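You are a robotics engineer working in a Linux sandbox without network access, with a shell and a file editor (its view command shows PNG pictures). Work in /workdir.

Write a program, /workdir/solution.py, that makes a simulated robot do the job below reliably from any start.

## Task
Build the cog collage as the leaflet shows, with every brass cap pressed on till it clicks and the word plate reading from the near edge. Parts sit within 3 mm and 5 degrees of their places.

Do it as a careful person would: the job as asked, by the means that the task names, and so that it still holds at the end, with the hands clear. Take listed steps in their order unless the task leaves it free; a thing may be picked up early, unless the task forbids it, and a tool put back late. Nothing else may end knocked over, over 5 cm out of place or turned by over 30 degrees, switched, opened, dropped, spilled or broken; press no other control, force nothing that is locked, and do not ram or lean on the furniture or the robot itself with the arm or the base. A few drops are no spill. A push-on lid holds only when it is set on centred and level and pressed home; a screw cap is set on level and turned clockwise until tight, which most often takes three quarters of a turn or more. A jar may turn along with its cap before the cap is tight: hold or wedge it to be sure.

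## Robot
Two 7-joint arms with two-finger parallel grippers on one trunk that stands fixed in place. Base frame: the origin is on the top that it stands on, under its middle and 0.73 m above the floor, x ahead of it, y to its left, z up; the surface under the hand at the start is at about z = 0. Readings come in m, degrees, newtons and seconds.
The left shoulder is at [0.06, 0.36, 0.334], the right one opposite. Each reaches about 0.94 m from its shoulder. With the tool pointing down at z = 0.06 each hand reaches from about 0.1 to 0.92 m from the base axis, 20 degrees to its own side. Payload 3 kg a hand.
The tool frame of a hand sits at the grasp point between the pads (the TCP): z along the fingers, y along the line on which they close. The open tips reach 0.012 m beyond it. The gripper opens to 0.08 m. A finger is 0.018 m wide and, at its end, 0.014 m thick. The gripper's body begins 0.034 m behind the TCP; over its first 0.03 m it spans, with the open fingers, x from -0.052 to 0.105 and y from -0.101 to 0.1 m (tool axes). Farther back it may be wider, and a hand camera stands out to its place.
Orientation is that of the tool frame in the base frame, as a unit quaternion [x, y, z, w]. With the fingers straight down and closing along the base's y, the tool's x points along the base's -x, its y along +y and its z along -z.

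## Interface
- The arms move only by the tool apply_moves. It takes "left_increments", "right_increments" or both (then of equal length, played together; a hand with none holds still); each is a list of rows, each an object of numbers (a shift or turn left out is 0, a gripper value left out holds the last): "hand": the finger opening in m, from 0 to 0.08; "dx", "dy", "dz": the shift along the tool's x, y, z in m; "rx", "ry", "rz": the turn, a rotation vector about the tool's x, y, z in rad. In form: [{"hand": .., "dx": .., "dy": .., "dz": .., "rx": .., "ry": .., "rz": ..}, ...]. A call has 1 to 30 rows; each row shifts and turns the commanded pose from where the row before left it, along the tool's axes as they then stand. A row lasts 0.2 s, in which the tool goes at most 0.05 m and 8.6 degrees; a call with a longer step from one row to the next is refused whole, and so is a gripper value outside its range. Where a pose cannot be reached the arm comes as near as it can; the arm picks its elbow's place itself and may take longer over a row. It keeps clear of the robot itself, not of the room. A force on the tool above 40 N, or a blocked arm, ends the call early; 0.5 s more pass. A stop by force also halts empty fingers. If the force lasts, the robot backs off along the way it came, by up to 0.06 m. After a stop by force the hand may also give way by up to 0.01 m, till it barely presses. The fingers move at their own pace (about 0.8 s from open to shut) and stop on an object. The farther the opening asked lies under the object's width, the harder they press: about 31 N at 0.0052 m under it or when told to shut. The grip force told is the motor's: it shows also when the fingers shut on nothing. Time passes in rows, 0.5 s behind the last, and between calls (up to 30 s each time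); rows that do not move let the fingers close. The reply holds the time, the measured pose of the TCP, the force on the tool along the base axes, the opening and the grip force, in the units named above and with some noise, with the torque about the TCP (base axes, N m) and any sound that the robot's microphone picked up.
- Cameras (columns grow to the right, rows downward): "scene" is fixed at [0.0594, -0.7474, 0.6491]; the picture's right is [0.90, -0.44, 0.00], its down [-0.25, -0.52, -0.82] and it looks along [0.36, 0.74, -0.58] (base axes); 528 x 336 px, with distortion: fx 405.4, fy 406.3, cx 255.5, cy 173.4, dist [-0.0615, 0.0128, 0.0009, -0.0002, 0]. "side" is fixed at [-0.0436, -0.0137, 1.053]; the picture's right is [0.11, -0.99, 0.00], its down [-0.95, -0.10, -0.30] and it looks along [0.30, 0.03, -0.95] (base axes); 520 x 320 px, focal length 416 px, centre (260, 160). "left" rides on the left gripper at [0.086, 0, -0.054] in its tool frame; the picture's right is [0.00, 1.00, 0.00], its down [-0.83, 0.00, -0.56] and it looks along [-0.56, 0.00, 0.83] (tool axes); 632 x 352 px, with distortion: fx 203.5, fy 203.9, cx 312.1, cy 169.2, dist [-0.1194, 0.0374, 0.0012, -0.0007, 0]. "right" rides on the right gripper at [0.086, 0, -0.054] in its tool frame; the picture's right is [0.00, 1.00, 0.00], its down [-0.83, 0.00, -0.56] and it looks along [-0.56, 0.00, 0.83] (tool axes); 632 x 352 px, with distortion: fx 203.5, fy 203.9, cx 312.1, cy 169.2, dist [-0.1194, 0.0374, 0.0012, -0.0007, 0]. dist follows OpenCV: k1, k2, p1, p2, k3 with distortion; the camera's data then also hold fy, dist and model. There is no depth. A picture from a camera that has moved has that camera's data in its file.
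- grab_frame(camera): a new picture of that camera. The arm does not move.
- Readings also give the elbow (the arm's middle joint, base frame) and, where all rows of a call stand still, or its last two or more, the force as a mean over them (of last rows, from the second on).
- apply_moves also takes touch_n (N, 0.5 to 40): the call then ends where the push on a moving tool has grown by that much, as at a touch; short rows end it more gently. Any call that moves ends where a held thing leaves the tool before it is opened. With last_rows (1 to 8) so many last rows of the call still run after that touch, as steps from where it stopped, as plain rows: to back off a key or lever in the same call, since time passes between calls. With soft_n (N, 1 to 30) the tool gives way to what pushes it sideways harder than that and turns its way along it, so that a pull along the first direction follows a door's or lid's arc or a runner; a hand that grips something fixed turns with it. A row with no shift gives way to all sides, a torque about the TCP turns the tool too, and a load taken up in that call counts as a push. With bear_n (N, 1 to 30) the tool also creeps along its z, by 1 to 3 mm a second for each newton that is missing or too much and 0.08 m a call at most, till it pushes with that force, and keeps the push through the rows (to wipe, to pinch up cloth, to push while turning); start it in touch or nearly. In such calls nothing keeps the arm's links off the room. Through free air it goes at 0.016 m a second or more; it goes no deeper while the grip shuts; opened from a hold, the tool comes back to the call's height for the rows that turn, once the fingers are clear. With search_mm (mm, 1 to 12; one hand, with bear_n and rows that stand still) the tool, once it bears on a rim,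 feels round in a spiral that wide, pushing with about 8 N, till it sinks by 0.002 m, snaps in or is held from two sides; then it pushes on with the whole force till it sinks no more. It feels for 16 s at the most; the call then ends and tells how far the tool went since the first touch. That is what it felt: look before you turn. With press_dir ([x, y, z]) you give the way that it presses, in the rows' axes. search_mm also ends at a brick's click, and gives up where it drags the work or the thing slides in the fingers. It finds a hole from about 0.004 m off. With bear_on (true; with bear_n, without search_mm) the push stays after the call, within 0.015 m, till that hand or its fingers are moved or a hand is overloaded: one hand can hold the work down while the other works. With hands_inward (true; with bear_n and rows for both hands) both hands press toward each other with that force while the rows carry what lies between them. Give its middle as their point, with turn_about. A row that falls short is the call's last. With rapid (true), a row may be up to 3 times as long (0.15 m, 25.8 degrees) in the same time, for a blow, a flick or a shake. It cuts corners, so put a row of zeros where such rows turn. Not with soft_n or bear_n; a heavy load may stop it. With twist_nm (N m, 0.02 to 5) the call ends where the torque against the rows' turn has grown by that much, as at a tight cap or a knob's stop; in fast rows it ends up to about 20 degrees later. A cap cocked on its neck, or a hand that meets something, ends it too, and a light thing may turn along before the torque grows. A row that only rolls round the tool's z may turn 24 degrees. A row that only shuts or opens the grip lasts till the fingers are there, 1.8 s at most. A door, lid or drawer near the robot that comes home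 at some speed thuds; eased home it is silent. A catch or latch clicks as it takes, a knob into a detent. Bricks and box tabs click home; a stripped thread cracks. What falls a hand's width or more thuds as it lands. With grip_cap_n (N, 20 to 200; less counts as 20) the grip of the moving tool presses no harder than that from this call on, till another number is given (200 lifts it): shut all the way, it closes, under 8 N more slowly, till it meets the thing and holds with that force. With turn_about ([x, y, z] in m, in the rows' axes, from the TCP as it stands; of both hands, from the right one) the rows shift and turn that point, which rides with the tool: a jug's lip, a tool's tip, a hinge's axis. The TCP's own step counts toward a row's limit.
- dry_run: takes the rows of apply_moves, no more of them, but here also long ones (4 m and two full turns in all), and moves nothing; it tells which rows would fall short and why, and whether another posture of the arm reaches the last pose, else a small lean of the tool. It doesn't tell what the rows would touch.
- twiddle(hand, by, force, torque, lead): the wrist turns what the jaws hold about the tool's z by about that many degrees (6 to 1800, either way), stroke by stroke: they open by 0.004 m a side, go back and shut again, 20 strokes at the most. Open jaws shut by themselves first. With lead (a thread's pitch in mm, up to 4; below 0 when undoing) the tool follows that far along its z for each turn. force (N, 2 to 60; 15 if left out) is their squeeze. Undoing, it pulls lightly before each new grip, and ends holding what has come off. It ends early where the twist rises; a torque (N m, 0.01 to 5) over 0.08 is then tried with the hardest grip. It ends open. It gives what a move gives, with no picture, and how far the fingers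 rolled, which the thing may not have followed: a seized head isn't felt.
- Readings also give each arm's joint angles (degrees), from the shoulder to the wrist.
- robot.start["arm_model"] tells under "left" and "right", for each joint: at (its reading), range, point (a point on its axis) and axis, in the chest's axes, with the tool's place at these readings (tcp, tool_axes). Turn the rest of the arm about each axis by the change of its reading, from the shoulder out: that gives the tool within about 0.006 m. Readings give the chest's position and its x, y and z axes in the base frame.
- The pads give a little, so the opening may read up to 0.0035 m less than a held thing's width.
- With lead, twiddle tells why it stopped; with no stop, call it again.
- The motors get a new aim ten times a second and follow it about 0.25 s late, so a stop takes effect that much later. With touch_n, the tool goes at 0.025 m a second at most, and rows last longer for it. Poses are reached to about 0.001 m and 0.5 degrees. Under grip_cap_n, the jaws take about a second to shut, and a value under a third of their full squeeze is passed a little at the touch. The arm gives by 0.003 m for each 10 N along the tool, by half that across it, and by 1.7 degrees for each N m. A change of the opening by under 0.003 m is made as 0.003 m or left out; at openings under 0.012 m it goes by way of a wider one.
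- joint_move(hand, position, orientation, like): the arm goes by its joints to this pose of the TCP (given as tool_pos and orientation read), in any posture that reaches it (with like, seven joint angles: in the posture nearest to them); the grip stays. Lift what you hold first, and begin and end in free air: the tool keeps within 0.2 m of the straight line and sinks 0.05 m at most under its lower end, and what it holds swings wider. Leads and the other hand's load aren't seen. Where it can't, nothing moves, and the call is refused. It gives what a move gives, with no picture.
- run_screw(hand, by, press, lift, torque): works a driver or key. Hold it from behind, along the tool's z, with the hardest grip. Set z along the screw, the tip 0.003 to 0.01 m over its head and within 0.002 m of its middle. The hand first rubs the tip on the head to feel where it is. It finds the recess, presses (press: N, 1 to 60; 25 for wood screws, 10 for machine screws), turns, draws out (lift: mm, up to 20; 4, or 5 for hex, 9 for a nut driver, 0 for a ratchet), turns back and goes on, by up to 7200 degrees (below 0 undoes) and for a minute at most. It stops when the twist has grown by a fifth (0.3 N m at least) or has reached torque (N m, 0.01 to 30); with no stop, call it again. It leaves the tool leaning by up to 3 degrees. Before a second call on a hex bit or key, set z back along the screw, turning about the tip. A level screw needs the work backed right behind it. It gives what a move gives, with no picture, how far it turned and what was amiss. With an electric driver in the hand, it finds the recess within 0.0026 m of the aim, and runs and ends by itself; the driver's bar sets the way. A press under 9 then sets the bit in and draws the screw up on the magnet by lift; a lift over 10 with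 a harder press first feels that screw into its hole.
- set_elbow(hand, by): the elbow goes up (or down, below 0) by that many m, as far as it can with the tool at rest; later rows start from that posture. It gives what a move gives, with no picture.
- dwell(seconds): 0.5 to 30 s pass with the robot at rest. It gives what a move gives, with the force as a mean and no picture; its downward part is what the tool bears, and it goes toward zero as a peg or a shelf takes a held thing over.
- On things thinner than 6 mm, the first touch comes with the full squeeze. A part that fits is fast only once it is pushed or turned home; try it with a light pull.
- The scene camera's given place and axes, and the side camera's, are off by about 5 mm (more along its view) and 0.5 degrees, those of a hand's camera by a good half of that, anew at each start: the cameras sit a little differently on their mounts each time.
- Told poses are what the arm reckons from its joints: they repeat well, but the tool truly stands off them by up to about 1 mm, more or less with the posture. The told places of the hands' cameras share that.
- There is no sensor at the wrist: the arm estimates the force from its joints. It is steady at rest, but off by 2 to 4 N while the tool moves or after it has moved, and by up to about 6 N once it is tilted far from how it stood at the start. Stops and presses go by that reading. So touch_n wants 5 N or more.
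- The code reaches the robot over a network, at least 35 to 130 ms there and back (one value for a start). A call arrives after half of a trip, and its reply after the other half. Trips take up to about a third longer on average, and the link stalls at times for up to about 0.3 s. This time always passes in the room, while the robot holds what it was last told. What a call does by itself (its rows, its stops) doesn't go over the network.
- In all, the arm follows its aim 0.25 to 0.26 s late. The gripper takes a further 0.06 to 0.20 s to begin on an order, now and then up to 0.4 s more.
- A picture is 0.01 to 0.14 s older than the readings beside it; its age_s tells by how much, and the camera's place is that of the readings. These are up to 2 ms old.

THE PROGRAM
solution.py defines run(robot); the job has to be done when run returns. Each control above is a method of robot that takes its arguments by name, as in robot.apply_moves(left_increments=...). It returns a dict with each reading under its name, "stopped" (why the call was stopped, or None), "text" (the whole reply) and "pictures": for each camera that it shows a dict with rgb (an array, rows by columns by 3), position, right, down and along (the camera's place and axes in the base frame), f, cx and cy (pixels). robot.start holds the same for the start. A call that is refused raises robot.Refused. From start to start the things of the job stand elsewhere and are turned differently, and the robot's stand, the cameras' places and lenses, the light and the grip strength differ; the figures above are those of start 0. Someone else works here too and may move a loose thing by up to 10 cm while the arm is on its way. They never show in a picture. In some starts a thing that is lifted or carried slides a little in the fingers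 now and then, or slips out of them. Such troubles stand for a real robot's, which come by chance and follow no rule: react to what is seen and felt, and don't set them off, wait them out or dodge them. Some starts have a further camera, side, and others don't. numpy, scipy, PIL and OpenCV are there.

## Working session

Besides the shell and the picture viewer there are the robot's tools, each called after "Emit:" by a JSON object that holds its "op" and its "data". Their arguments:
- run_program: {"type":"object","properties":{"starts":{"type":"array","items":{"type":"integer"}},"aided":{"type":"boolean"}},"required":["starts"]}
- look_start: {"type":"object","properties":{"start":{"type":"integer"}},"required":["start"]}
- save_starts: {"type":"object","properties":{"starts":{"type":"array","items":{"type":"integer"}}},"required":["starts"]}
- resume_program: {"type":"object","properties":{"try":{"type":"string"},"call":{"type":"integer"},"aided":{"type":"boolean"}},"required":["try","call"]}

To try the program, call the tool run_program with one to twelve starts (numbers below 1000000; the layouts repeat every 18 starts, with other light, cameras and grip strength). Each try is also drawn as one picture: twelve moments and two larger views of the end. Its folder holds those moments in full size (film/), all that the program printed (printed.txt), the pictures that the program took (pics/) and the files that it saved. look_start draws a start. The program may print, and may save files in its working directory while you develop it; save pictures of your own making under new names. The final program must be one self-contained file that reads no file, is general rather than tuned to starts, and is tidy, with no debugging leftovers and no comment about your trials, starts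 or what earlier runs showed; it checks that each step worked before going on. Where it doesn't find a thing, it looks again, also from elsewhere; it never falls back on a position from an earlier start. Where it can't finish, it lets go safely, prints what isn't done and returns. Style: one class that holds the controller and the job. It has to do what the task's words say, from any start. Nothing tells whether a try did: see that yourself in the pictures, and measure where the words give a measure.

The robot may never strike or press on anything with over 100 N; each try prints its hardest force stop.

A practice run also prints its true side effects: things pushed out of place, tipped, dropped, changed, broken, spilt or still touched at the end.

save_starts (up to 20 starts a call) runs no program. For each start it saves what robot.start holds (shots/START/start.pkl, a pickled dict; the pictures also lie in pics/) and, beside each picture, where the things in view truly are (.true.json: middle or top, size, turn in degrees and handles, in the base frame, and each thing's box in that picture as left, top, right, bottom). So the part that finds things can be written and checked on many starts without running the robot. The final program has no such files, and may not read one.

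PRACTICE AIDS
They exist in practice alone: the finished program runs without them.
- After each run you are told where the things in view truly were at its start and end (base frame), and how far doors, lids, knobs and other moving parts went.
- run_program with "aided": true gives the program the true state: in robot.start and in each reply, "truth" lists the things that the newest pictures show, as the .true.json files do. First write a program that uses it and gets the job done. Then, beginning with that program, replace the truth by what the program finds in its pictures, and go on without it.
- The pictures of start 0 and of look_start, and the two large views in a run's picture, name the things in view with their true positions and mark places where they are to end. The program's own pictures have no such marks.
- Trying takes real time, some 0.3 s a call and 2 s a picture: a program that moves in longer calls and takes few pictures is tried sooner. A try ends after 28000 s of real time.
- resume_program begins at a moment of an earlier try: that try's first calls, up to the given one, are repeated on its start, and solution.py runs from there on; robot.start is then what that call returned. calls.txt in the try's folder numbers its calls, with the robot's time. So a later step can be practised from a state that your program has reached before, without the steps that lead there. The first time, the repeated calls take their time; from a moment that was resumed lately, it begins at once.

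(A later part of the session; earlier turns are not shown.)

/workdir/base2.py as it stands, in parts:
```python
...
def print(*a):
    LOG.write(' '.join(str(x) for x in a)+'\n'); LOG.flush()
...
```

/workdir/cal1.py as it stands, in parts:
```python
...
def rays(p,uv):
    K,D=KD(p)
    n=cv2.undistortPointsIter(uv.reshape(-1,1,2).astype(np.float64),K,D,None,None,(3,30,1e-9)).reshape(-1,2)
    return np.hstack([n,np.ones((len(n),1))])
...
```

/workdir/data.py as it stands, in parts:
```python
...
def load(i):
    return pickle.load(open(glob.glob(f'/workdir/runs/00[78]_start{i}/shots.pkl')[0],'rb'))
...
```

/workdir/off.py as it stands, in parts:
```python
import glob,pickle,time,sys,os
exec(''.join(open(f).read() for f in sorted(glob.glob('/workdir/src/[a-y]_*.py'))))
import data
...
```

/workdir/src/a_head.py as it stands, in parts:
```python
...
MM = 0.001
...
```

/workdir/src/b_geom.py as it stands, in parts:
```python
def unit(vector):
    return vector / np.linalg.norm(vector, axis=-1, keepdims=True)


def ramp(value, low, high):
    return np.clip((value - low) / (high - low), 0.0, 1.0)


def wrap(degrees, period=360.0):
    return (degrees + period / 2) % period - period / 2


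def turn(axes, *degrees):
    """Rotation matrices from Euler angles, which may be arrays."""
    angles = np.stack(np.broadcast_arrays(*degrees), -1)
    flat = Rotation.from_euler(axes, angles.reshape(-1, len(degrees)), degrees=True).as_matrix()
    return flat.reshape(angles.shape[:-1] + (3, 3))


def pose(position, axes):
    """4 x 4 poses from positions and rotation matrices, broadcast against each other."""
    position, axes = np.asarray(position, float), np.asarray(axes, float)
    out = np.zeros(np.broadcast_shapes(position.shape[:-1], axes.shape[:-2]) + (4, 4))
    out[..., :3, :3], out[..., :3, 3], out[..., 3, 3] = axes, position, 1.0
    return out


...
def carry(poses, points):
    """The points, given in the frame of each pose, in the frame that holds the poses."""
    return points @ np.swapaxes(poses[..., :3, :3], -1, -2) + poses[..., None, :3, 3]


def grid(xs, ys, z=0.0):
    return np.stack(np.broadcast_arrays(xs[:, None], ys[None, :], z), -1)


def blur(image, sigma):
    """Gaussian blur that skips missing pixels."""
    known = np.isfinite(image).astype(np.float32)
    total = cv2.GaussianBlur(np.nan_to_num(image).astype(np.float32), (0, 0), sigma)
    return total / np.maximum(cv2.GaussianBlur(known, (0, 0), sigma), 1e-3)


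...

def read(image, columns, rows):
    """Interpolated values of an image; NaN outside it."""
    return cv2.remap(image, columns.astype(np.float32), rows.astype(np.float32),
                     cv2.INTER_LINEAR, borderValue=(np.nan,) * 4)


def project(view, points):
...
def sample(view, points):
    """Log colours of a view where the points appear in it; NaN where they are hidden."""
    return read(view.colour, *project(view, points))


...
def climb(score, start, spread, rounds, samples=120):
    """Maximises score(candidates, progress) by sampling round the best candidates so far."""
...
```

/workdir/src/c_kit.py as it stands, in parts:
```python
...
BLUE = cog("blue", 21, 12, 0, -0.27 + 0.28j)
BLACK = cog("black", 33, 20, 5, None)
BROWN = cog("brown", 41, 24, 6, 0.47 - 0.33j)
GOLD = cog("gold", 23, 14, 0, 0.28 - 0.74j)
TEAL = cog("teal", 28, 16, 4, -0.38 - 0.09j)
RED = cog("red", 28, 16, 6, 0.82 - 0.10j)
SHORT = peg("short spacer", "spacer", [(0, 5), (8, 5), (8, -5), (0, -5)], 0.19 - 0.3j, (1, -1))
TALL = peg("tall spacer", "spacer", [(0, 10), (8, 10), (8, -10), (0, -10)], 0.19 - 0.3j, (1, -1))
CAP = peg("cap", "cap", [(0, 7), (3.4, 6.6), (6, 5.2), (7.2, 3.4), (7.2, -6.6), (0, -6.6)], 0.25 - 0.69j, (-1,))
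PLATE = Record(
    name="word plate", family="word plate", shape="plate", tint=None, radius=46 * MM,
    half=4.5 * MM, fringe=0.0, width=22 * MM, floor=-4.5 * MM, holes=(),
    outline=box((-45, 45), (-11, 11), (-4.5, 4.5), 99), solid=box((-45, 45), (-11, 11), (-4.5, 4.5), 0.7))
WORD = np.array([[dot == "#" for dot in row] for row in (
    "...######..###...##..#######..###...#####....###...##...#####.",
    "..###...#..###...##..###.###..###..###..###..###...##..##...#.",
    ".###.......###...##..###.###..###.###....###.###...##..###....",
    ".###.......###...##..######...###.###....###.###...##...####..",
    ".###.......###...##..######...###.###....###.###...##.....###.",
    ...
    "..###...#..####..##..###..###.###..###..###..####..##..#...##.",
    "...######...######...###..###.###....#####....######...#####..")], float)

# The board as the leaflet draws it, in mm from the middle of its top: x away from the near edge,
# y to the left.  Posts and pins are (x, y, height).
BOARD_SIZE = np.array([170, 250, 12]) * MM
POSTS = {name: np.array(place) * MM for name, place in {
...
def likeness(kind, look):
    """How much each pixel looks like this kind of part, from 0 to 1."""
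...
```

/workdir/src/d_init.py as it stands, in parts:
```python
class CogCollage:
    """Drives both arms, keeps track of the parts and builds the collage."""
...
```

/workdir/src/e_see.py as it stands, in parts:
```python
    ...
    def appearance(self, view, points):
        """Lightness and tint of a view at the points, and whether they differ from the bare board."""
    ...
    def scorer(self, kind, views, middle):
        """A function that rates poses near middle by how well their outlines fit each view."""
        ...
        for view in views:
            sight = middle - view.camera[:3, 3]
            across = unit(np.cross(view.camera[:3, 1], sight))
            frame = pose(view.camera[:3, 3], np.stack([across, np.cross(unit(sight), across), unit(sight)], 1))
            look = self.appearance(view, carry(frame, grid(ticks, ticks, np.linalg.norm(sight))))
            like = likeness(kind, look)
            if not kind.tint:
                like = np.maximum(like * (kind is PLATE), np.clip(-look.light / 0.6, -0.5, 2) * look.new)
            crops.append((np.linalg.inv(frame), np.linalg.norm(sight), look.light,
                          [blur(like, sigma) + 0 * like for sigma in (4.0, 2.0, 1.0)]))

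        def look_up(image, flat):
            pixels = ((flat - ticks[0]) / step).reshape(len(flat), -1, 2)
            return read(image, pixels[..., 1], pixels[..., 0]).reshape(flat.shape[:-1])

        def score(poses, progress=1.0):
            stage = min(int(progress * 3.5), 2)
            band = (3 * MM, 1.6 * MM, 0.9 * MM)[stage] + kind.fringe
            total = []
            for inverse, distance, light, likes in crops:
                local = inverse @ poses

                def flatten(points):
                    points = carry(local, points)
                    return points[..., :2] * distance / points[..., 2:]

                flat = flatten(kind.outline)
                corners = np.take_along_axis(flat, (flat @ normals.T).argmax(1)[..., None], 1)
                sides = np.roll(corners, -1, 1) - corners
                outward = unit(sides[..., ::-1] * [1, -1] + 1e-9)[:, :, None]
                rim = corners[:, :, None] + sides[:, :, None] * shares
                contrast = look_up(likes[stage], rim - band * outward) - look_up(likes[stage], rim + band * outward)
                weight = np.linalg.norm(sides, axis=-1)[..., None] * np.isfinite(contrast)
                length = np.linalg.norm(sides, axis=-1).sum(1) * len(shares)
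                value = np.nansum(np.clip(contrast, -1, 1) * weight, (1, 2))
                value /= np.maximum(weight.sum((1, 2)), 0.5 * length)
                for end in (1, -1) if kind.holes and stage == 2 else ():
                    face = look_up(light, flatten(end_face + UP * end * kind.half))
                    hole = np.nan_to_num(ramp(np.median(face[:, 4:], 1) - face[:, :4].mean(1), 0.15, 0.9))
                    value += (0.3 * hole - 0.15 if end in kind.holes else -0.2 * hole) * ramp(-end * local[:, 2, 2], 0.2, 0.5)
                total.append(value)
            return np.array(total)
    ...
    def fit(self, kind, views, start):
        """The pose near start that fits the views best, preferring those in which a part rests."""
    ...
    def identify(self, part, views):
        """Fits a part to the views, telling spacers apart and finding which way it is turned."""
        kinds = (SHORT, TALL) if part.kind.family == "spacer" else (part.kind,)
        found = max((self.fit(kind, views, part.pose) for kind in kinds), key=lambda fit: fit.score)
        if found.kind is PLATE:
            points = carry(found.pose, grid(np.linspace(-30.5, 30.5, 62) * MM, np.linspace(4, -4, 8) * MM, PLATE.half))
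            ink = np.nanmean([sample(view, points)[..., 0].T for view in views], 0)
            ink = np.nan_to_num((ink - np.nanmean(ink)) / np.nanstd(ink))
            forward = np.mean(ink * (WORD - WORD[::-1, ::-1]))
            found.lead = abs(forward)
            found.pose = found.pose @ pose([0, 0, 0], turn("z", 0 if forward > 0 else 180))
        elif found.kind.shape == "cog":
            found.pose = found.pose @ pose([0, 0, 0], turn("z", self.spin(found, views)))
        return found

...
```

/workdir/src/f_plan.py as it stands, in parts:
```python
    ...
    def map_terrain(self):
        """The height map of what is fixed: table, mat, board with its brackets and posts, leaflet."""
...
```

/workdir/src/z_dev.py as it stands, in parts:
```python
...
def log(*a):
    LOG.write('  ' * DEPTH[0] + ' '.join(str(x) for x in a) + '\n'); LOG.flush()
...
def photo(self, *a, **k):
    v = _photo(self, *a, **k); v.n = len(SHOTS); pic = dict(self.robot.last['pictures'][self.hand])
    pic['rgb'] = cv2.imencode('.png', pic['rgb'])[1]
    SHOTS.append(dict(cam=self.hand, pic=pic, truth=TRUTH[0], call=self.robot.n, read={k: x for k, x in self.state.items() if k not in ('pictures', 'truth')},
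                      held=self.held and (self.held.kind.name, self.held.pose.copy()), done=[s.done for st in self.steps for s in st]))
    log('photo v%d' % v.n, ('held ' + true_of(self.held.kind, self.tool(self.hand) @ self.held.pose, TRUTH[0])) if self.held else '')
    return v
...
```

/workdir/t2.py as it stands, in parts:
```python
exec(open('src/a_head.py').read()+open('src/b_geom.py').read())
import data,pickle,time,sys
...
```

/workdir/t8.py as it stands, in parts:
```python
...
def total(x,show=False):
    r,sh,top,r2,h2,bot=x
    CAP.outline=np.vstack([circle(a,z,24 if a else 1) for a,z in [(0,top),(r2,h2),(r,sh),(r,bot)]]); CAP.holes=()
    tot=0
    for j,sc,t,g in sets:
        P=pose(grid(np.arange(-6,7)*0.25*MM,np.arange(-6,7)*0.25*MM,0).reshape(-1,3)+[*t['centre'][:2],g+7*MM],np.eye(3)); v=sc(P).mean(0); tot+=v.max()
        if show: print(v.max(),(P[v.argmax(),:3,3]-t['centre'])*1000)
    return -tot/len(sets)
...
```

View /workdir/runs/011_start7/film.png

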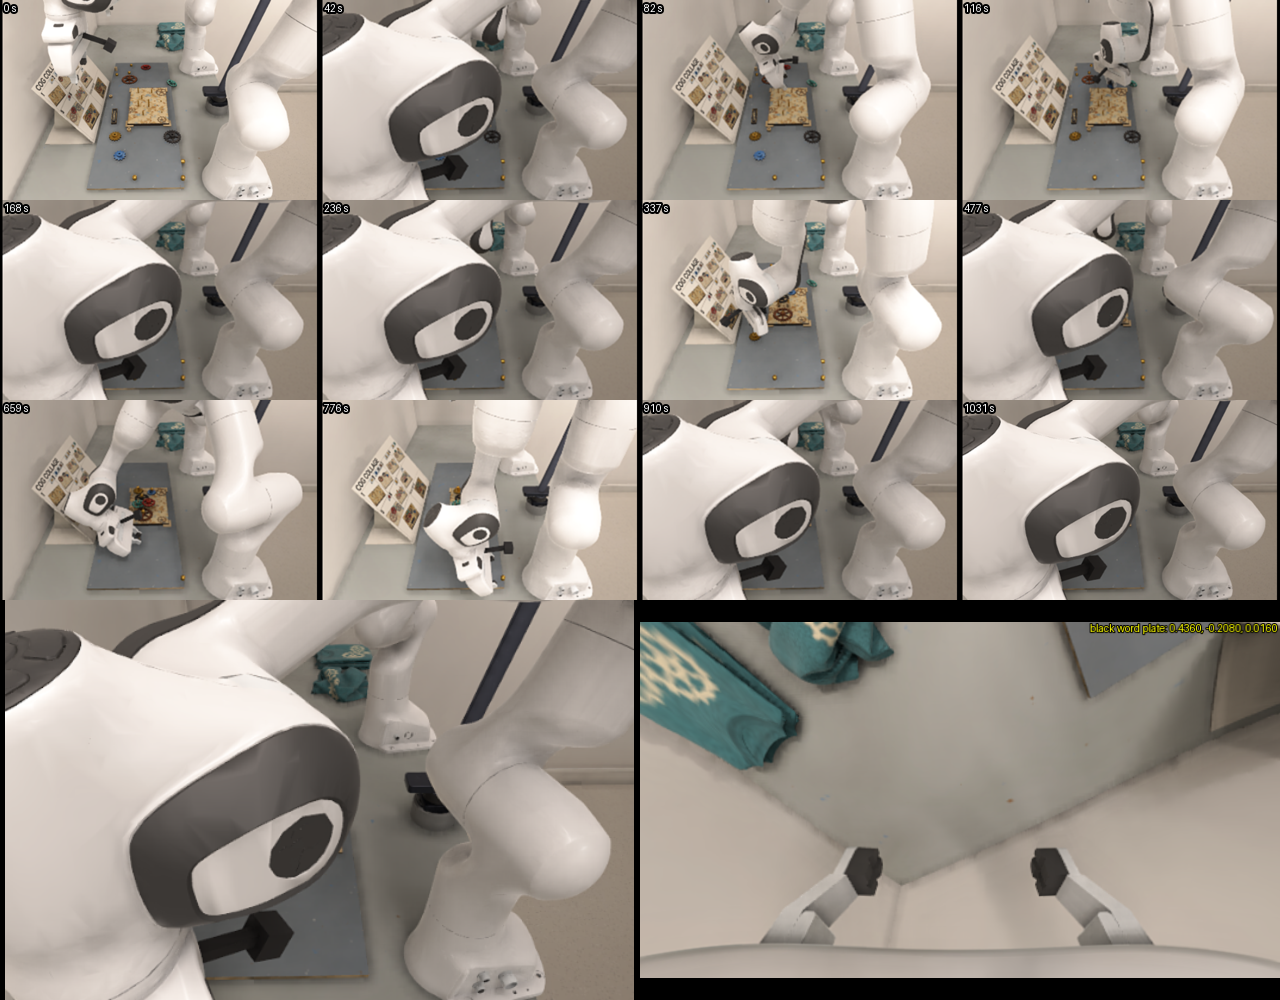

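```bash
cd /workdir && for s in 0 7; do echo == $s; grep -v '^ *#' runs/011_start$s/log.txt | grep -v photo | grep -n 'sees\|< take\|< fit_on\|look_again\|< plan_sh\|< plan_pu\|DRY' | sed 's/TRUE.*err/err/' | cut -c1-110 | awk '{$1=$1};1' | head -70; done
```

```text
== 0
42: < plan_shifting [T(219.0 233.8 32.1|-42 38 -0) T(344.7 189.8 32.6|-30 38 0)] 1.6s
44: sees black cog 0.69 err[ 0.8 -0.3 0.1] tilt0 dyaw1
45: < take True 9.3s
57: sees black cog 0.85 err[ 0.8 -0. 0.1] tilt0 dyaw-0
58: < take True 7.1s
60: < fit_on True 7.8s
61: sees black cog 0.97 err[0.5 1.5 0.5] tilt0 dyaw-1
71: sees blue cog 0.96 err[0. 0.5 0.1] tilt0 dyaw0
72: < take True 7.7s
74: < fit_on True 10.6s
75: sees blue cog 0.77 err[0.7 0.3 0.5] tilt0 dyaw-1
85: sees brown cog 0.94 err[-0.1 0.1 0.1] tilt0 dyaw0
86: < take True 8.0s
88: < fit_on True 8.2s
89: sees brown cog 0.87 err[-0.5 -0.9 -0.3] tilt0 dyaw0
99: sees short spacer 0.91 err[-0.3 0.1 0.1] tilt0 dyaw-0
100: < take True 7.9s
102: < fit_on True 8.9s
103: sees short spacer 0.46 err[-0. -0.8 -0.3] tilt0 dyaw-0
113: sees short spacer 1.03 err[-0.3 0.2 0.1] tilt0 dyaw-0
114: < take True 9.6s
116: < fit_on True 7.5s
117: sees short spacer 0.40 err[-0.3 0.2 -0.3] tilt0 dyaw-0
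127: sees tall spacer 0.93 err[-0.3 -0.1 0.1] tilt0 dyaw-0
128: < take True 7.8s
130: < fit_on True 7.2s
131: sees tall spacer 0.43 err[-0.3 -0.9 -0.3] tilt0 dyaw-0
141: < plan_shifting [T(235.0 -205.3 32.0|50 30 -0) T(359.0 -211.2 32.5|30 30 0)] 1.9s
143: sees teal cog 0.96 err[-0.2 -0. 0.1] tilt0 dyaw0
144: < take True 9.6s
156: sees teal cog 0.98 err[-0.4 -0.1 0.1] tilt0 dyaw-0
157: < take True 6.2s
159: < fit_on True 6.2s
160: sees teal cog 0.51 err[-0.3 0.2 -0.3] tilt0 dyaw-1
170: sees gold cog 0.99 err[0.2 0.6 0.1] tilt0 dyaw0
171: < take True 6.5s
173: < fit_on True 6.7s
174: sees gold cog 0.48 err[0.7 0.5 0.5] tilt0 dyaw-0
184: sees red cog 0.98 err[0.5 0.3 0.1] tilt0 dyaw0
185: < take True 6.8s
187: < fit_on True 9.8s
188: sees red cog 0.91 err[ 0.7 -0.9 -0.3] tilt0 dyaw0
198: sees cap 0.88 err[-0.2 0.4 0.1] tilt0 dyaw0
199: < take True 6.1s
201: < fit_on True 17.2s
202: sees cap 0.75 err[-0. 0. -0.3] tilt0 dyaw-0
212: sees cap 0.88 err[-0.3 0.4 0.1] tilt0 dyaw0
213: < take True 10.2s
215: < fit_on True 17.1s
216: sees cap 0.23 err[-0. 0.2 -0.3] tilt0 dyaw-0
226: sees cap 0.80 err[-0.2 0.2 0.1] tilt0 dyaw0
227: < take True 6.4s
229: < fit_on True 12.4s
230: sees cap 0.48 err[-0.2 -0.9 -0.3] tilt0 dyaw-0
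240: < plan_shifting [T(257.8 434.5 17.4|15 38 0) T(419.3 322.0 28.6|0 38 -0)] 13.2s
242: sees cap 0.83 err[-0.3 0.4 0. ] tilt0 dyaw0
243: < take True 6.3s
255: sees cap 0.85 err[0.5 1.1 1.1] tilt0 dyaw-0
256: < take True 6.8s
258: < fit_on True 16.4s
259: sees cap 0.34 err[0.1 0.4 0.5] tilt0 dyaw0
271: sees cap 0.81 err[0. 0.5 0.1] tilt0 dyaw0
272: < take True 8.1s
274: < fit_on True 14.4s
275: sees cap 0.54 err[0.3 0.3 0.5] tilt0 dyaw0
289: sees cap 0.82 err[-0.1 0.4 0.1] tilt0 dyaw0
290: < take True 9.8s
292: < fit_on True 11.6s
293: sees cap 0.55 err[-0.7 0.5 0.5] tilt0 dyaw0
303: < plan_shifting [T(445.9 62.1 28.8|-124 22 6) T(435.0 212.4 31.1|90 20 0)] 2.1s
== 7
42: sees blue cog 0.96 err[ 0.1 -0.1 0.3] tilt0 dyaw0
43: < take True 7.2s
45: < fit_on True 9.7s
46: sees blue cog 0.71 err[0.1 0. 0. ] tilt0 dyaw0
56: sees black cog 0.76 err[ 0.2 -0. 0.3] tilt0 dyaw0
57: < take True 10.8s
59: < fit_on True 9.1s
60: sees black cog 0.90 err[-0. 0.1 0. ] tilt0 dyaw0
70: sees brown cog 0.94 err[0.1 0.3 0.3] tilt0 dyaw0
71: < take True 7.8s
73: < fit_on True 10.5s
74: sees brown cog 0.86 err[-1.1 0.5 0.5] tilt0 dyaw0
84: sees short spacer 0.87 err[0. 0.5 1.4] tilt0 dyaw-0
85: < take True 10.1s
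87: < fit_on True 12.3s
88: sees short spacer 0.44 err[0.4 0.6 0.5] tilt0 dyaw-0
98: sees tall spacer 0.85 err[0.3 0.6 0.3] tilt0 dyaw-0
99: < take True 7.4s
101: < fit_on True 15.9s
102: sees tall spacer 0.37 err[-0.9 0.4 0.5] tilt0 dyaw-0
112: sees short spacer 0.80 err[-0.2 -0.1 0.3] tilt0 dyaw-0
113: < take True 7.1s
115: < fit_on True 9.2s
116: sees short spacer 0.27 err[-0.1 0.1 0. ] tilt0 dyaw-0
126: sees gold cog 0.98 err[0.1 0.3 0.3] tilt0 dyaw0
127: < take True 7.7s
129: < fit_on True 8.7s
130: sees gold cog 0.32 err[0.1 0.1 0. ] tilt0 dyaw0
142: < plan_shifting [T(182.0 -183.5 29.2|82 46 27) T(359.9 -212.0 32.6|0 45 0)] 1.6s
144: sees teal cog 0.91 err[0.5 0.6 0.5] tilt19 dyaw-3
145: < take True 8.2s
157: sees teal cog 0.98 err[0.3 0.3 0.3] tilt0 dyaw0
158: < take True 7.1s
160: < fit_on True 7.1s
161: sees teal cog 0.49 err[0.1 0.6 0.5] tilt0 dyaw-1
171: sees red cog 0.94 err[0.7 0.5 0.3] tilt0 dyaw-0
172: < take True 10.1s
174: < fit_on True 10.1s
175: sees red cog 0.88 err[0.1 0.4 0.5] tilt0 dyaw0
185: sees cap 0.87 err[0.3 0.5 0.3] tilt0 dyaw-0
186: < take True 6.3s
188: < fit_on True 12.6s
189: sees cap 0.64 err[0.4 0.4 0.5] tilt0 dyaw-0
199: sees cap 0.87 err[0.5 0.3 0.3] tilt0 dyaw0
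200: < take True 7.5s
202: < fit_on True 17.7s
203: sees cap 0.21 err[0.4 0.6 0.5] tilt0 dyaw-0
213: sees cap 0.85 err[0.2 0.6 0.3] tilt0 dyaw0
214: < take True 7.6s
216: < fit_on True 12.9s
217: sees cap 0.37 err[0.3 0.5 0.5] tilt0 dyaw-0
227: sees cap 0.87 err[0.1 0.2 0.3] tilt0 dyaw-0
228: < take True 7.2s
230: < fit_on True 13.6s
231: sees cap 0.29 err[-0.2 0.1 0. ] tilt0 dyaw-0
245: < plan_shifting [T(187.7 289.3 20.3|-0 45 0) T(348.9 197.0 32.3|-0 52 -0)] 2.1s
247: sees cap 0.82 err[0.2 0.3 1.4] tilt90 dyaw0
248: < take True 6.9s
260: < plan_shifting [T(346.6 196.6 28.5|-1 0 0) T(354.9 197.0 27.6|0 52 0)] 2.6s
262: sees cap 0.84 err[ 0.6 -0.4 0.5] tilt90 dyaw-0
263: < take True 8.3s
275: sees cap 0.83 err[0.2 0.4 0.3] tilt0 dyaw-0
276: < take True 8.3s
278: < fit_on True 14.0s
279: sees cap 0.61 err[-0.1 -0.9 0. ] tilt0 dyaw-0
289: < plan_shifting [T(202.1 360.0 28.1|-0 52 0) T(393.5 321.0 28.2|-0 52 0)] 18.7s
291: sees cap 0.85 err[-0.4 0. 0.3] tilt0 dyaw0
292: < take True 7.1s
304: sees cap 0.87 err[-0.1 0.2 0.3] tilt0 dyaw0
305: < take True 7.2s
```

```bash
cd /workdir && for s in 0 7; do echo == $s; n=$(grep -n 'handle word' runs/011_start$s/log.txt | head -1 | cut -d: -f1); tail -n +$n runs/011_start$s/log.txt | grep -v '^ *#' | grep -v 'photo\|> ident\|> plan\|> insp\|> spot' | cut -c1-190 | awk '{$1=$1};1' | head -42; done
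```

```text
== 0
> handle word plateP(454.8 83.7 15.6|yaw60 tilt0) s0.75
< identify word plateP(457.0 82.1 14.5|yaw58 tilt6) s0.49 l0.33 e[0.75 0.34] TRUE black err[ 1. 0.1 -1.5] tilt0 dyaw2 0.4s
< inspect True 7.1s
< plan_fitting None 0.1s
< plan_shifting [T(445.9 62.1 28.8|-124 22 6) T(435.0 212.4 31.1|90 20 0)] 2.1s
> take word plateP(457.0 82.1 14.5|yaw58 tilt6) s0.75 T(445.9 62.1 28.8|-124 22 6)
sees word plate 0.15 TRUE black err[ 1. 0.1 -1.5] tilt0 dyaw2
< take False 3.0s
< handle True 12.4s
> handle word plateP(457.0 82.1 14.5|yaw58 tilt6) s0.75
< identify word plateP(456.9 82.3 15.6|yaw56 tilt0) s0.49 l0.33 e[0.28 0.7 ] TRUE black err[ 0.9 0.3 -0.4] tilt0 dyaw-0 0.4s
< inspect False 7.2s
< handle False 7.2s
> look_again 0.4200
word plateP(454.8 81.7 15.6|yaw60 tilt0) s0.42 TRUE black err[-1.2 -0.3 -0.4] tilt0 dyaw4
< look_again None 20.5s
> handle word plateP(454.8 81.7 15.6|yaw60 tilt0) s0.42
< identify word plateP(456.6 82.6 15.6|yaw57 tilt0) s0.5 l0.38 e[0.71 0.3 ] TRUE black err[ 0.6 0.6 -0.4] tilt0 dyaw1 0.4s
< inspect False 7.4s
< handle False 7.4s
> look_again 0.3500
word plateP(318.8 71.2 27.6|yaw60 tilt0) s0.36 TRUE black err[-137.2 -10.8 11.6] tilt0 dyaw4
< look_again None 23.0s
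> handle word plateP(318.8 71.2 27.6|yaw60 tilt0) s0.36
< identify word plateP(320.8 67.3 30.3|yaw46 tilt31) s0.3 l0.03 e[0.33 0.37] TRUE black err[-135.2 -14.7 14.3] tilt0 dyaw-10 0.4s
< identify word plateP(319.1 67.3 27.6|yaw57 tilt0) s0.24 l0.03 e[0.17 0.35 0.21] TRUE black err[-136.9 -14.7 11.6] tilt0 dyaw1 0.5s
< inspect False 15.0s
< handle False 15.0s
> look_again 0.3800
word plateP(454.8 83.7 15.6|yaw60 tilt0) s0.27 TRUE black err[-1.2 1.7 -0.4] tilt0 dyaw4
< look_again None 20.7s
> handle word plateP(454.8 83.7 15.6|yaw60 tilt0) s0.27
< identify word plateP(456.7 82.0 15.6|yaw57 tilt0) s0.55 l0.36 e[0.8 0.31] TRUE black err[ 0.7 0. -0.4] tilt0 dyaw1 0.3s
< inspect True 9.1s
< plan_fitting [T(439.8 55.8 26.5|57 -10 -0) T(252.2 43.4 38.9|-90 -10 0)] 0.8s
> take word plateP(456.7 82.0 15.6|yaw57 tilt0) s0.27 T(439.8 55.8 26.5|57 -10 -0)
sees word plate 0.25 TRUE black err[ 0.7 0. -0.4] tilt0 dyaw1
< take False 5.0s
< handle True 14.9s
> handle word plateP(456.7 82.0 15.6|yaw57 tilt0) s0.27
< identify word plateP(456.8 82.1 15.6|yaw57 tilt0) s0.56 l0.37 e[0.77 0.35] TRUE black err[ 0.8 0.1 -0.4] tilt0 dyaw1 0.4s
< inspect True 8.3s
== 7
> handle word plateP(453.9 61.6 15.8|yaw90 tilt0) s0.75
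< identify word plateP(455.1 60.3 15.8|yaw-86 tilt0) s0.67 l0.42 e[0.62 0.72] TRUE black err[ 0.1 0.3 -0.2] tilt0 dyaw0 0.4s
< inspect True 6.9s
< plan_fitting None 0.1s
< plan_shifting None 1.0s
< plan_pushing [T(478.6 62.1 25.3|4 0 0) T(455.7 60.4 25.3|4 0 0) T(435.1 58.8 25.3|-86 0 -0)] 1.2s
> push word plateP(455.1 60.3 15.8|yaw-86 tilt0) s0.75 T(478.6 62.1 25.3|4 0 0) T(455.7 60.4 25.3|4 0 0)
< push None 6.9s
< handle True 16.1s
> handle word plateP(434.9 58.1 15.4|yaw-86 tilt0) s0.75
< identify word plateP(435.2 58.4 14.0|yaw-85 tilt11) s0.65 l0.39 e[0.73 0.66] TRUE black err[ 0.2 0.4 -2. ] tilt0 dyaw1 0.4s
< inspect True 5.9s
< plan_fitting None 0.1s
< plan_shifting None 1.0s
< plan_pushing None 0.0s
< handle True 7.0s
> handle word plateP(435.2 58.4 14.0|yaw-85 tilt11) s0.75
< identify word plateP(435.5 58.5 15.8|yaw-86 tilt0) s0.61 l0.34 e[0.56 0.65] TRUE black err[ 0.5 0.5 -0.2] tilt0 dyaw0 0.6s
< inspect True 9.4s
< plan_fitting None 0.2s
< plan_shifting [T(435.5 58.5 25.3|94 -0 -0) T(436.0 -208.0 25.8|90 0 0)] 2.1s
> take word plateP(435.5 58.5 15.8|yaw-86 tilt0) s0.75 T(435.5 58.5 25.3|94 -0 -0)
sees word plate 0.35 TRUE black err[ 0.5 0.5 -0.2] tilt0 dyaw0
< take True 8.6s
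> put_down T(436.0 -208.0 25.8|90 0 0)
< put_down True 6.9s
< handle True 27.4s
> handle word plateP(436.1 -207.9 15.7|yaw-90 tilt0) s1.0
< identify word plateP(436.1 -208.0 15.8|yaw-90 tilt0) s0.65 l0.43 e[0.43 0.87] TRUE black err[ 0.1 0. -0.2] tilt0 dyaw0 0.5s
< inspect True 5.7s
< plan_fitting [T(436.1 -176.7 26.6|90 10 -0) T(252.0 43.5 38.9|90 10 0)] 0.6s
> take word plateP(436.1 -208.0 15.8|yaw-90 tilt0) s1.0 T(436.1 -176.7 26.6|90 10 -0)
sees word plate 0.12 TRUE black err[ 0.1 0. -0.2] tilt0 dyaw0
< take False 3.8s
< handle True 10.2s
> handle word plateP(436.1 -208.0 15.8|yaw-90 tilt0) s1.0
< identify word plateP(435.7 -208.0 15.8|yaw-90 tilt0) s0.71 l0.39 e[0.59 0.83] TRUE black err[-0.3 0. -0.2] tilt0 dyaw-0 0.5s
< inspect True 6.1s
< plan_fitting [T(435.7 -176.8 26.6|90 10 -0) T(252.0 43.5 38.9|90 10 0)] 0.8s
> take word plateP(435.7 -208.0 15.8|yaw-90 tilt0) s1.0 T(435.7 -176.8 26.6|90 10 -0)
sees word plate 0.12 TRUE black err[-0.3 0. -0.2] tilt0 dyaw-0
< take False 3.7s
```

```bash
cd /workdir && cat > dump.py <<'EOF'
import glob,pickle,time,sys,os
exec(''.join(open(f).read() for f in sorted(glob.glob('/workdir/src/[a-y]_*.py'))))
np.set_printoptions(suppress=True,linewidth=220,precision=2); warnings.simplefilter('ignore')
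KINDS={k.name:k for k in (BLUE,BLACK,BROWN,GOLD,TEAL,RED,SHORT,TALL,CAP,PLATE)}
class Fake:
    def __init__(s,read): s.start=read
    def grab_frame(s,camera): return {'pictures':{camera:s.pic}}
class Run:
    def __init__(s,name):
        d=pickle.load(open(f'/workdir/runs/{name}/dump.pkl','rb')); s.shots=d['shots']; s.events=d['events']
        j=s.j=CogCollage(Fake(s.shots[0]['read']))
        j.board,j.mount,j.bare,j.mat,j.grey,j.frame=d['setup']; j.map_terrain()
        s.log=open(f'/workdir/runs/{name}/log.txt').read().split('\n')
    def rgb(s,n): return cv2.imdecode(s.shots[n]['pic']['rgb'],1)
    def view(s,n):
        sh=s.shots[n]; j=s.j; j.state=sh['read']; j.hand=sh['cam']; j.robot.pic=dict(sh['pic'],rgb=s.rgb(n))
        for seat,d in zip([x for st in j.steps for x in st],sh['done']): seat.done=d
        v=j.photo(); v.n=n; return v
    def truth(s,n,key,near=None):
        T=[t for t in s.shots[n]['truth'] or [] if 'centre' in t and key in t['name']]
        if near is not None: T.sort(key=lambda t:np.linalg.norm(t['centre']-near))
        return T[0] if T else None
    def before(s,pattern):
        out=[]
        for a,b in zip(s.log,s.log[1:]):
            if pattern in b and 'photo v' in a: out.append(int(a.split('photo v')[1].split()[0]))
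        return out
def crop(r,v,middle,rad,size=200,kind=None):
    t=np.linspace(-rad,rad,size); sight=middle-v.camera[:3,3]; across=unit(np.cross(v.camera[:3,1],sight))
    fr=pose(v.camera[:3,3],np.stack([across,np.cross(unit(sight),across),unit(sight)],1))
    P=carry(fr,grid(t,t,np.linalg.norm(sight))).transpose(1,0,2)
    im=cv2.remap(r.rgb(v.n),*[np.float32(a) for a in project(v,P)],cv2.INTER_LINEAR)
    if kind is None: return im
    look=r.j.appearance(v,P); like=likeness(kind,look)
    if not kind.tint: like=np.maximum(like*(kind is PLATE),np.clip(-look.light/0.6,-0.5,2)*look.new)
    L=np.uint8(np.nan_to_num(np.clip(like*120+10,0,255)))[...,None].repeat(3,2); L[np.isnan(like)]=(0,0,120)
    return np.vstack([im,L])
def save(ims,cols,name='/workdir/v/a.png'):
    ims=list(ims)+[0*ims[0]]*(-len(ims)%cols)
    cv2.imwrite(name,np.vstack([np.hstack(ims[i:i+cols]) for i in range(0,len(ims),cols)])[...,::-1])
def tpose(t): return pose(t['centre'],turn('ZY',t['yaw'],t['tilt']))
EOF
cat > t11.py <<'EOF'
from dump import *
ims=[]
for name in ('011_start0','011_start7'):
    r=Run(name); ev=[e for e in r.events if e[0]=='word plate']
    ns=ev[0][2]+ev[1][2][:1]+r.before('sees word')[:3]
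    for n in ns[:6]:
        v=r.view(n); t=r.truth(n,'plate'); ims.append(crop(r,v,np.array(t['centre']),0.06,200,PLATE))
        print(n,r.j.scorer(PLATE,[v],np.array(t['centre']))(tpose(t)[None]).round(2),end=' ')
save(ims,6)
EOF
OMP_NUM_THREADS=1 python t11.py
```

```text
106 [[0.68]] 107 [[0.13]] 109 [[0.16]] 108 [[-0.]] 136 [[0.29]] 139 [[0.29]] 110 [[0.62]] 111 [[0.7]] 112 [[0.58]] 116 [[0.23]] 120 [[0.11]] 123 [[0.16]] 
```

View /workdir/v/a.png

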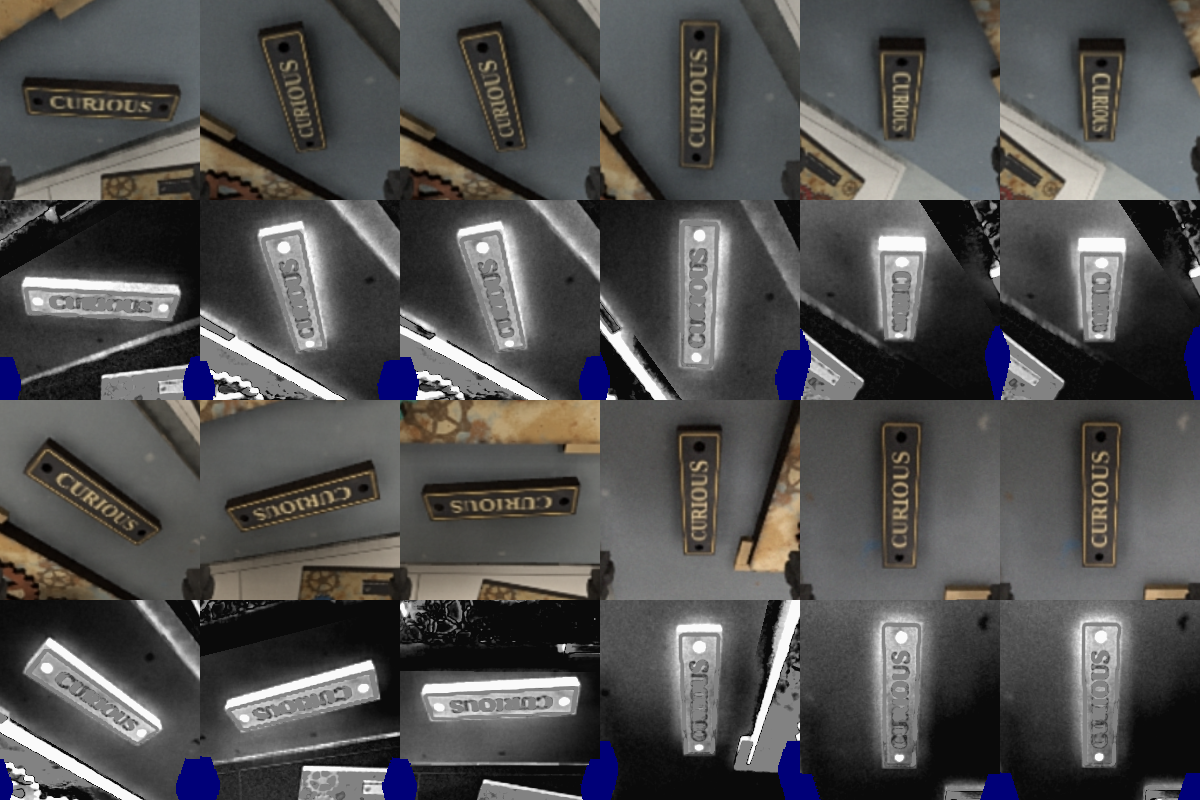

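```bash
cd /workdir && cat > t12.py <<'EOF'
from dump import *
acc=[]
r=Run('011_start7')
for n in (120,123):
    v=r.view(n); t=r.truth(n,'plate'); T=tpose(t); T[2,3]=0.0155
    xs=np.arange(-50,50,0.1)*MM; ys=np.arange(15,-15,-0.1)*MM
    P=carry(T,grid(xs,ys,PLATE.half)).transpose(1,0,2)
    acc.append(sample(v,P)[...,0])
a=np.mean(acc,0)
print('y prof',[(round(y*1e3,1),round(float(x),2)) for y,x in zip(ys[::5],a[::5,185:200].mean(1))])
print('x prof',[(round(y*1e3,1),round(float(x),2)) for y,x in list(zip(xs[::5],a[140:160,::5].mean(0)))[4:40]])
print('x prof',[(round(y*1e3,1),round(float(x),2)) for y,x in list(zip(xs[::5],a[140:160,::5].mean(0)))[-40:-4]])
cv2.imwrite('v/a.png',np.uint8(np.clip((a+1.5)*110,0,255)))
EOF
OMP_NUM_THREADS=1 python t12.py | sed 's/np.float64//g'
```

```text
y prof [((15.0), -0.44), ((14.5), -0.43), ((14.0), -0.43), ((13.5), -0.44), ((13.0), -0.44), ((12.5), -0.44), ((12.0), -0.45), ((11.5), -0.49), ((11.0), -0.5), ((10.5), -0.38), ((10.0), -0.13), ((9.5), -0.0), ((9.0), -0.1), ((8.5), -0.28), ((8.0), -0.48), ((7.5), -0.55), ((7.0), -0.58), ((6.5), -0.55), ((6.0), -0.53), ((5.5), -0.53), ((5.0), -0.53), ((4.5), -0.52), ((4.0), -0.49), ((3.5), -0.45), ((3.0), -0.4), ((2.5), -0.32), ((2.0), -0.27), ((1.5), -0.23), ((1.0), -0.19), ((0.5), -0.19), ((0.0), -0.18), ((-0.5), -0.17), ((-1.0), -0.17), ((-1.5), -0.2), ((-2.0), -0.25), ((-2.5), -0.28), ((-3.0), -0.32), ((-3.5), -0.37), ((-4.0), -0.41), ((-4.5), -0.41), ((-5.0), -0.4), ((-5.5), -0.4), ((-6.0), -0.39), ((-6.5), -0.38), ((-7.0), -0.37), ((-7.5), -0.36), ((-8.0), -0.25), ((-8.5), -0.06), ((-9.0), 0.09), ((-9.5), 0.11), ((-10.0), -0.01), ((-10.5), -0.14), ((-11.0), -0.27), ((-11.5), -0.29), ((-12.0), -0.27), ((-12.5), -0.25), ((-13.0), -0.23), ((-13.5), -0.23), ((-14.0), -0.23), ((-14.5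), -0.22)]
x prof [((-48.0), -0.09), ((-47.5), -0.09), ((-47.0), -0.08), ((-46.5), -0.09), ((-46.0), -0.14), ((-45.5), -0.21), ((-45.0), -0.24), ((-44.5), -0.19), ((-44.0), -0.11), ((-43.5), -0.05), ((-43.0), -0.05), ((-42.5), -0.14), ((-42.0), -0.23), ((-41.5), -0.35), ((-41.0), -0.53), ((-40.5), -0.77), ((-40.0), -1.16), ((-39.5), -1.59), ((-39.0), -2.06), ((-38.5), -2.38), ((-38.0), -2.58), ((-37.5), -2.55), ((-37.0), -2.47), ((-36.5), -2.11), ((-36.0), -1.72), ((-35.5), -1.36), ((-35.0), -1.0), ((-34.5), -0.73), ((-34.0), -0.57), ((-33.5), -0.49), ((-33.0), -0.45), ((-32.5), -0.46), ((-32.0), -0.47), ((-31.5), -0.42), ((-31.0), -0.28), ((-30.5), -0.06)]
x prof [((30.0), -0.83), ((30.5), -0.84), ((31.0), -0.82), ((31.5), -0.81), ((32.0), -0.81), ((32.5), -0.84), ((33.0), -0.85), ((33.5), -1.01), ((34.0), -1.41), ((34.5), -2.03), ((35.0), -2.51), ((35.5), -2.53), ((36.0), -2.46), ((36.5), -2.42), ((37.0), -2.46), ((37.5), -2.51), ((38.0), -2.48), ((38.5), -2.35), ((39.0), -1.79), ((39.5), -1.19), ((40.0), -0.83), ((40.5), -0.64), ((41.0), -0.64), ((41.5), -0.62), ((42.0), -0.48), ((42.5), -0.22), ((43.0), -0.09), ((43.5), -0.19), ((44.0), -0.54), ((44.5), -0.84), ((45.0), -0.96), ((45.5), -0.98), ((46.0), -0.96), ((46.5), -0.91), ((47.0), -0.84), ((47.5), -0.77)]
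```

View /workdir/v/a.png

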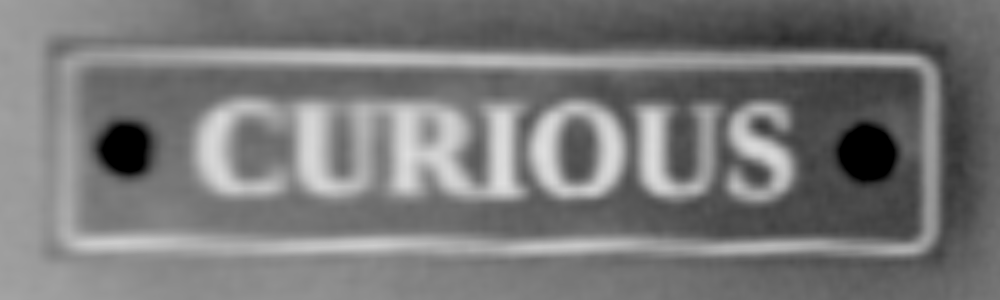

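```bash
cd /workdir && python - <<'EOF'
import re
def sub(f,a,b):
    s=open(f).read(); assert s.count(a)==1,(f,a,s.count(a)); open(f,'w').write(s.replace(a,b))
sub('src/c_kit.py','''"...######...######...###..###.###....#####....######...#####..")], float)
''','''"...######...######...###..###.###....#####....######...#####..")], float)
# The plate's face, one dot to a millimetre: the word inside a border.
FACE = np.pad(np.pad(np.pad(WORD, ((5, 5), (12, 12))), 1, constant_values=1), 1).T.ravel()
FACE_POINTS = grid(np.arange(-44.5, 45) * MM, np.arange(10.5, -11, -1) * MM, PLATE.half).reshape(-1, 3)
''')
sub('src/b_geom.py','''def read(image''','''def correlation(samples, pattern):
    """How well each row of samples matches a pattern; it fades when over half of them are missing."""
    pattern = pattern + 0 * samples
    samples, pattern = [rows - np.nanmean(rows, -1, keepdims=True) for rows in (samples, pattern)]
    match = np.nanmean(samples * pattern, -1) / np.nanstd(samples, -1) / np.nanstd(pattern, -1)
    return np.nan_to_num(match) * ramp(np.isfinite(samples).mean(-1), 0, 0.5)


def read(image''')
sub('src/e_see.py','''            crops.append((np.linalg.inv(frame), np.linalg.norm(sight), look.light,
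                          [blur(like, sigma) + 0 * like for sigma in (4.0, 2.0, 1.0)]))
''','''            fine = (look.light + look.tint.real - look.tint.imag) if kind is PLATE else like
            crops.append((np.linalg.inv(frame), np.linalg.norm(sight), look.light,
                          [blur(image, sigma) + 0 * image for image, sigma in ((like, 4), (fine, 2), (fine, 1))]))
''')
sub('src/e_see.py','''                flat = flatten(kind.outline)
''','''                if kind is PLATE and stage:
                    total.append(correlation(look_up(likes[stage], flatten(FACE_POINTS)), FACE))
                    continue
                flat = flatten(kind.outline)
''')
s=open('src/e_see.py').read()
a=s.index('        kinds = (SHORT, TALL) if'); b=s.index('            found.pose = found.pose @ pose([0, 0, 0], turn("z", self.spin')
s=s[:a]+'''        kinds = (SHORT, TALL) if part.kind.family == "spacer" else (part.kind,)
        starts = part.pose @ pose([0, 0, 0], turn("z", [0, 180] if part.kind is PLATE else [0]))
        found, *others = sorted((self.fit(kind, views, start) for kind in kinds for start in starts),
                                key=lambda fit: -fit.score)
        if found.kind is PLATE:
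            found.lead = found.score - others[0].score
        elif found.kind.shape == "cog":
'''+s[b:]
open('src/e_see.py','w').write(s)
EOF
cat > t13.py <<'EOF'
from dump import *
for name in ('011_start0','011_start7'):
    r=Run(name); ev=[e for e in r.events if e[0]=='word plate']
    for e in ev[:7]:
        V=[r.view(n) for n in e[2]]; t=r.truth(e[2][-1],'plate'); t0=time.time()
        f=r.j.identify(Record(kind=PLATE,pose=e[1]),V)
        print(e[2],((f.pose[:3,3]-t['centre'])*1e3).round(1),'dyaw %.1f tilt %.0f s%.2f l%.2f'%(wrap(np.degrees(np.arctan2(f.pose[1,0],f.pose[0,0]))-t['yaw']),np.degrees(np.arccos(min(1,f.pose[2,2]))),f.score,f.lead),f.each,'%.1fs'%(time.time()-t0),end=' | ')
        n=e[2][-1]+1
        if n in r.before('sees word'): print(r.j.scorer(PLATE,[r.view(n)],f.pose[:3,3])(f.pose[None]),end='')
        print()
EOF
OMP_NUM_THREADS=1 python t13.py
```

```text
[106, 107] [ 0.1  0.5 -0.4] dyaw 0.5 tilt 0 s0.59 l0.17 [0.57 0.6 ] 4.6s | [[0.53]]
[109, 110] [ 0.   0.7 -0.4] dyaw 0.6 tilt 0 s0.59 l0.17 [0.6  0.57] 4.1s | 
[117, 118] [ 0.1  0.8 -0.4] dyaw 0.5 tilt 0 s0.60 l0.17 [0.59 0.61] 4.9s | 
[125, 126] [-125.1  -16.2   28.7] dyaw 154.4 tilt 61 s0.17 l0.01 [0.15 0.29] 4.0s | 
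[125, 126, 127] [-125.6  -22.8   12.8] dyaw -170.4 tilt 45 s0.05 l0.00 [0.12 0.1  0.09] 5.2s | 
[134, 135] [-0.   0.4 -0.4] dyaw 0.5 tilt 0 s0.59 l0.17 [0.58 0.61] 5.0s | [[0.58]]
[137, 138] [ 0.2  0.4 -0.4] dyaw 0.6 tilt 0 s0.59 l0.17 [0.58 0.6 ] 3.9s | [[0.55]]
[110, 111] [-0.2  0.4 -0.2] dyaw -0.1 tilt 0 s0.61 l0.15 [0.6  0.62] 4.2s | 
[112, 113] [ 0.1  0.7 -0.2] dyaw 0.1 tilt 0 s0.61 l0.17 [0.6  0.62] 3.7s | 
[114, 115] [ 0.3  1.  -0.2] dyaw 0.1 tilt 0 s0.57 l0.14 [0.59 0.55] 3.5s | [[0.59]]
[118, 119] [ 0.   0.2 -0.2] dyaw -0.2 tilt 0 s0.61 l0.17 [0.58 0.65] 3.4s | [[0.57]]
[121, 122] [-0.3  0.2 -0.2] dyaw -0.3 tilt 0 s0.63 l0.17 [0.61 0.65] 3.5s | [[0.59]]
[124, 125] [-0.1  0.2 -0.2] dyaw -0.3 tilt 0 s0.62 l0.17 [0.59 0.66] 3.8s | [[0.56]]
[127, 128] [-0.1  0.3 -0.2] dyaw -0.3 tilt 0 s0.62 l0.16 [0.59 0.65] 4.2s | [[0.58]]
```

```bash
cd /workdir && cat > t12.py <<'EOF'
from dump import *
acc=[]
for name in ('011_start0','011_start7'):
  r=Run(name)
  for n in r.before('sees word'):
    v=r.view(n); t=r.truth(n,'plate'); T=tpose(t); T[2,3]=0.0156
    sc=r.j.scorer(PLATE,[v],T[:3,3])
    mv=lambda a: T@pose(a*[MM,MM,0],turn('z',a[...,2]))
    b=climb(lambda a,_:sc(mv(a))[0],[0,0,0],[.5,.5,.5],8); T=mv(b)
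    c=sample(v,carry(T,FACE_POINTS)[None])[0]; a=(c.mean(-1)+c[:,0]-c[:,2]).reshape(90,22).T
    a=a-blur(a,8); acc.append((a-np.nanmean(a))/np.nanstd(a))
a=np.nanmean(acc,0); print(len(acc))
for row in a: print(''.join('#' if x>0.55 else '.' if x>-1.5 else 'o' for x in row))
EOF
OMP_NUM_THREADS=1 python t12.py
```

```text
12
..........................................................................................
..######################################################################################..
.#################...........................................................############.
.##.....................................................................................#.
.##.....................................................................................##
.##.....................................................................................##
.##..............######..###.......#####.....##....####.....##...##...####.............###
.##.............####..#..###...##.########..###...##..###..###...##.###.##.............###
.##...oooo.....####......###...#...###.###..###..##....##..###....#.###..........oo....###
.##...oooo.....####......###.......###.###..###..##....###.###....#.#####.......oooo...###
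.##..oooooo....###.......###.......######...###.###....###.###....#..#####.....oooooo..###
.##..oooooo....###.......###.......######...###..##....###.###........#####....oooooo..###
.##...oooo.....####......###.......######...###..##....###.###..........###.....ooooo...##
.##....oo......####......####......##..###..###..###...##...###..#..##..###......oo.....##
.##.............#######...#####...####..###.###...######....######..######..............##
.##................##...................................................................##
.##.....................................................................................##
.##.....................................................................................##
.##.....................................................................................##
.##############..........................................................################.
..#######################################################################################.
..........................................................................................
```

```bash
cd /workdir && python - <<'EOF'
s=open('src/c_kit.py').read()
a=s.index('WORD = '); b=s.index('FACE_POINTS')
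rows="""..######..###...##..#####.....##....####.....##...##...####.
.####..#..###...##.########..###...##..###..###...##.###.##.
####......###...#...###.###..###..##....##..###....#.###....
####......###...#...###.###..###..##....###.###....#.#####..
###.......###...#...######...###.###....###.###....#..#####.
###.......###...#...######...###..##....###.###....#...#####
####......###...#...######...###..##....###.###....#.....###
####......####.##....##..###..###..###...##...###..#..##..###
.#######...#####...####..###.###...######....######..######.""".split('\n')
rows[7]="####......####.##...##..###..###..###...##...###..#..##..###"
print([len(r) for r in rows])
s=s[:a]+'WORD = np.array([[dot == "#" for dot in row] for row in (\n'+',\n'.join('    "%s"'%r for r in rows)+''')], float)
# The plate's face, one dot to a millimetre: the word inside a border.
FACE = blur(np.pad(np.pad(np.pad(WORD, ((4, 5), (13, 13))), 1, constant_values=1), 1), 0.7).T.ravel()
'''+s[b:]
open('src/c_kit.py','w').write(s)
EOF
OMP_NUM_THREADS=1 python t13.py
```

```text
[60, 60, 60, 60, 60, 60, 60, 60, 60]
[106, 107] [ 0.2  0.5 -0.4] dyaw 0.6 tilt 0 s0.76 l0.20 [0.77 0.75] 3.2s | [[0.68]]
[109, 110] [ 0.1  0.6 -0.4] dyaw 0.7 tilt 0 s0.76 l0.20 [0.74 0.77] 3.2s | 
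[117, 118] [ 0.2  0.8 -0.4] dyaw 0.6 tilt 0 s0.77 l0.20 [0.79 0.76] 4.0s | 
[125, 126] [-125.3  -16.3   28.5] dyaw 153.9 tilt 56 s0.26 l0.07 [0.21 0.4 ] 3.4s | 
[125, 126, 127] [-127.6  -25.5   11.6] dyaw -176.3 tilt 0 s0.10 l0.02 [0.09 0.07 0.13] 4.9s | 
[134, 135] [ 0.1  0.4 -0.4] dyaw 0.6 tilt 0 s0.77 l0.20 [0.78 0.76] 2.8s | [[0.76]]
[137, 138] [ 0.3  0.4 -0.4] dyaw 0.6 tilt 0 s0.76 l0.20 [0.78 0.75] 3.4s | [[0.72]]
[110, 111] [-0.3  0.3 -0.2] dyaw -0.0 tilt 0 s0.80 l0.21 [0.78 0.82] 3.9s | 
[112, 113] [-0.   0.7 -0.2] dyaw 0.1 tilt 0 s0.80 l0.22 [0.8 0.8] 4.5s | 
[114, 115] [ 0.2  1.  -0.2] dyaw 0.2 tilt 0 s0.76 l0.19 [0.78 0.74] 3.0s | [[0.76]]
[118, 119] [-0.   0.2 -0.2] dyaw -0.2 tilt 0 s0.79 l0.20 [0.74 0.85] 2.9s | [[0.7]]
[121, 122] [-0.3  0.2 -0.2] dyaw -0.2 tilt 0 s0.81 l0.21 [0.77 0.85] 3.4s | [[0.74]]
[124, 125] [-0.1  0.2 -0.2] dyaw -0.2 tilt 0 s0.80 l0.21 [0.76 0.85] 3.5s | [[0.68]]
[127, 128] [-0.1  0.3 -0.2] dyaw -0.3 tilt 0 s0.80 l0.20 [0.76 0.84] 3.0s | [[0.71]]
```

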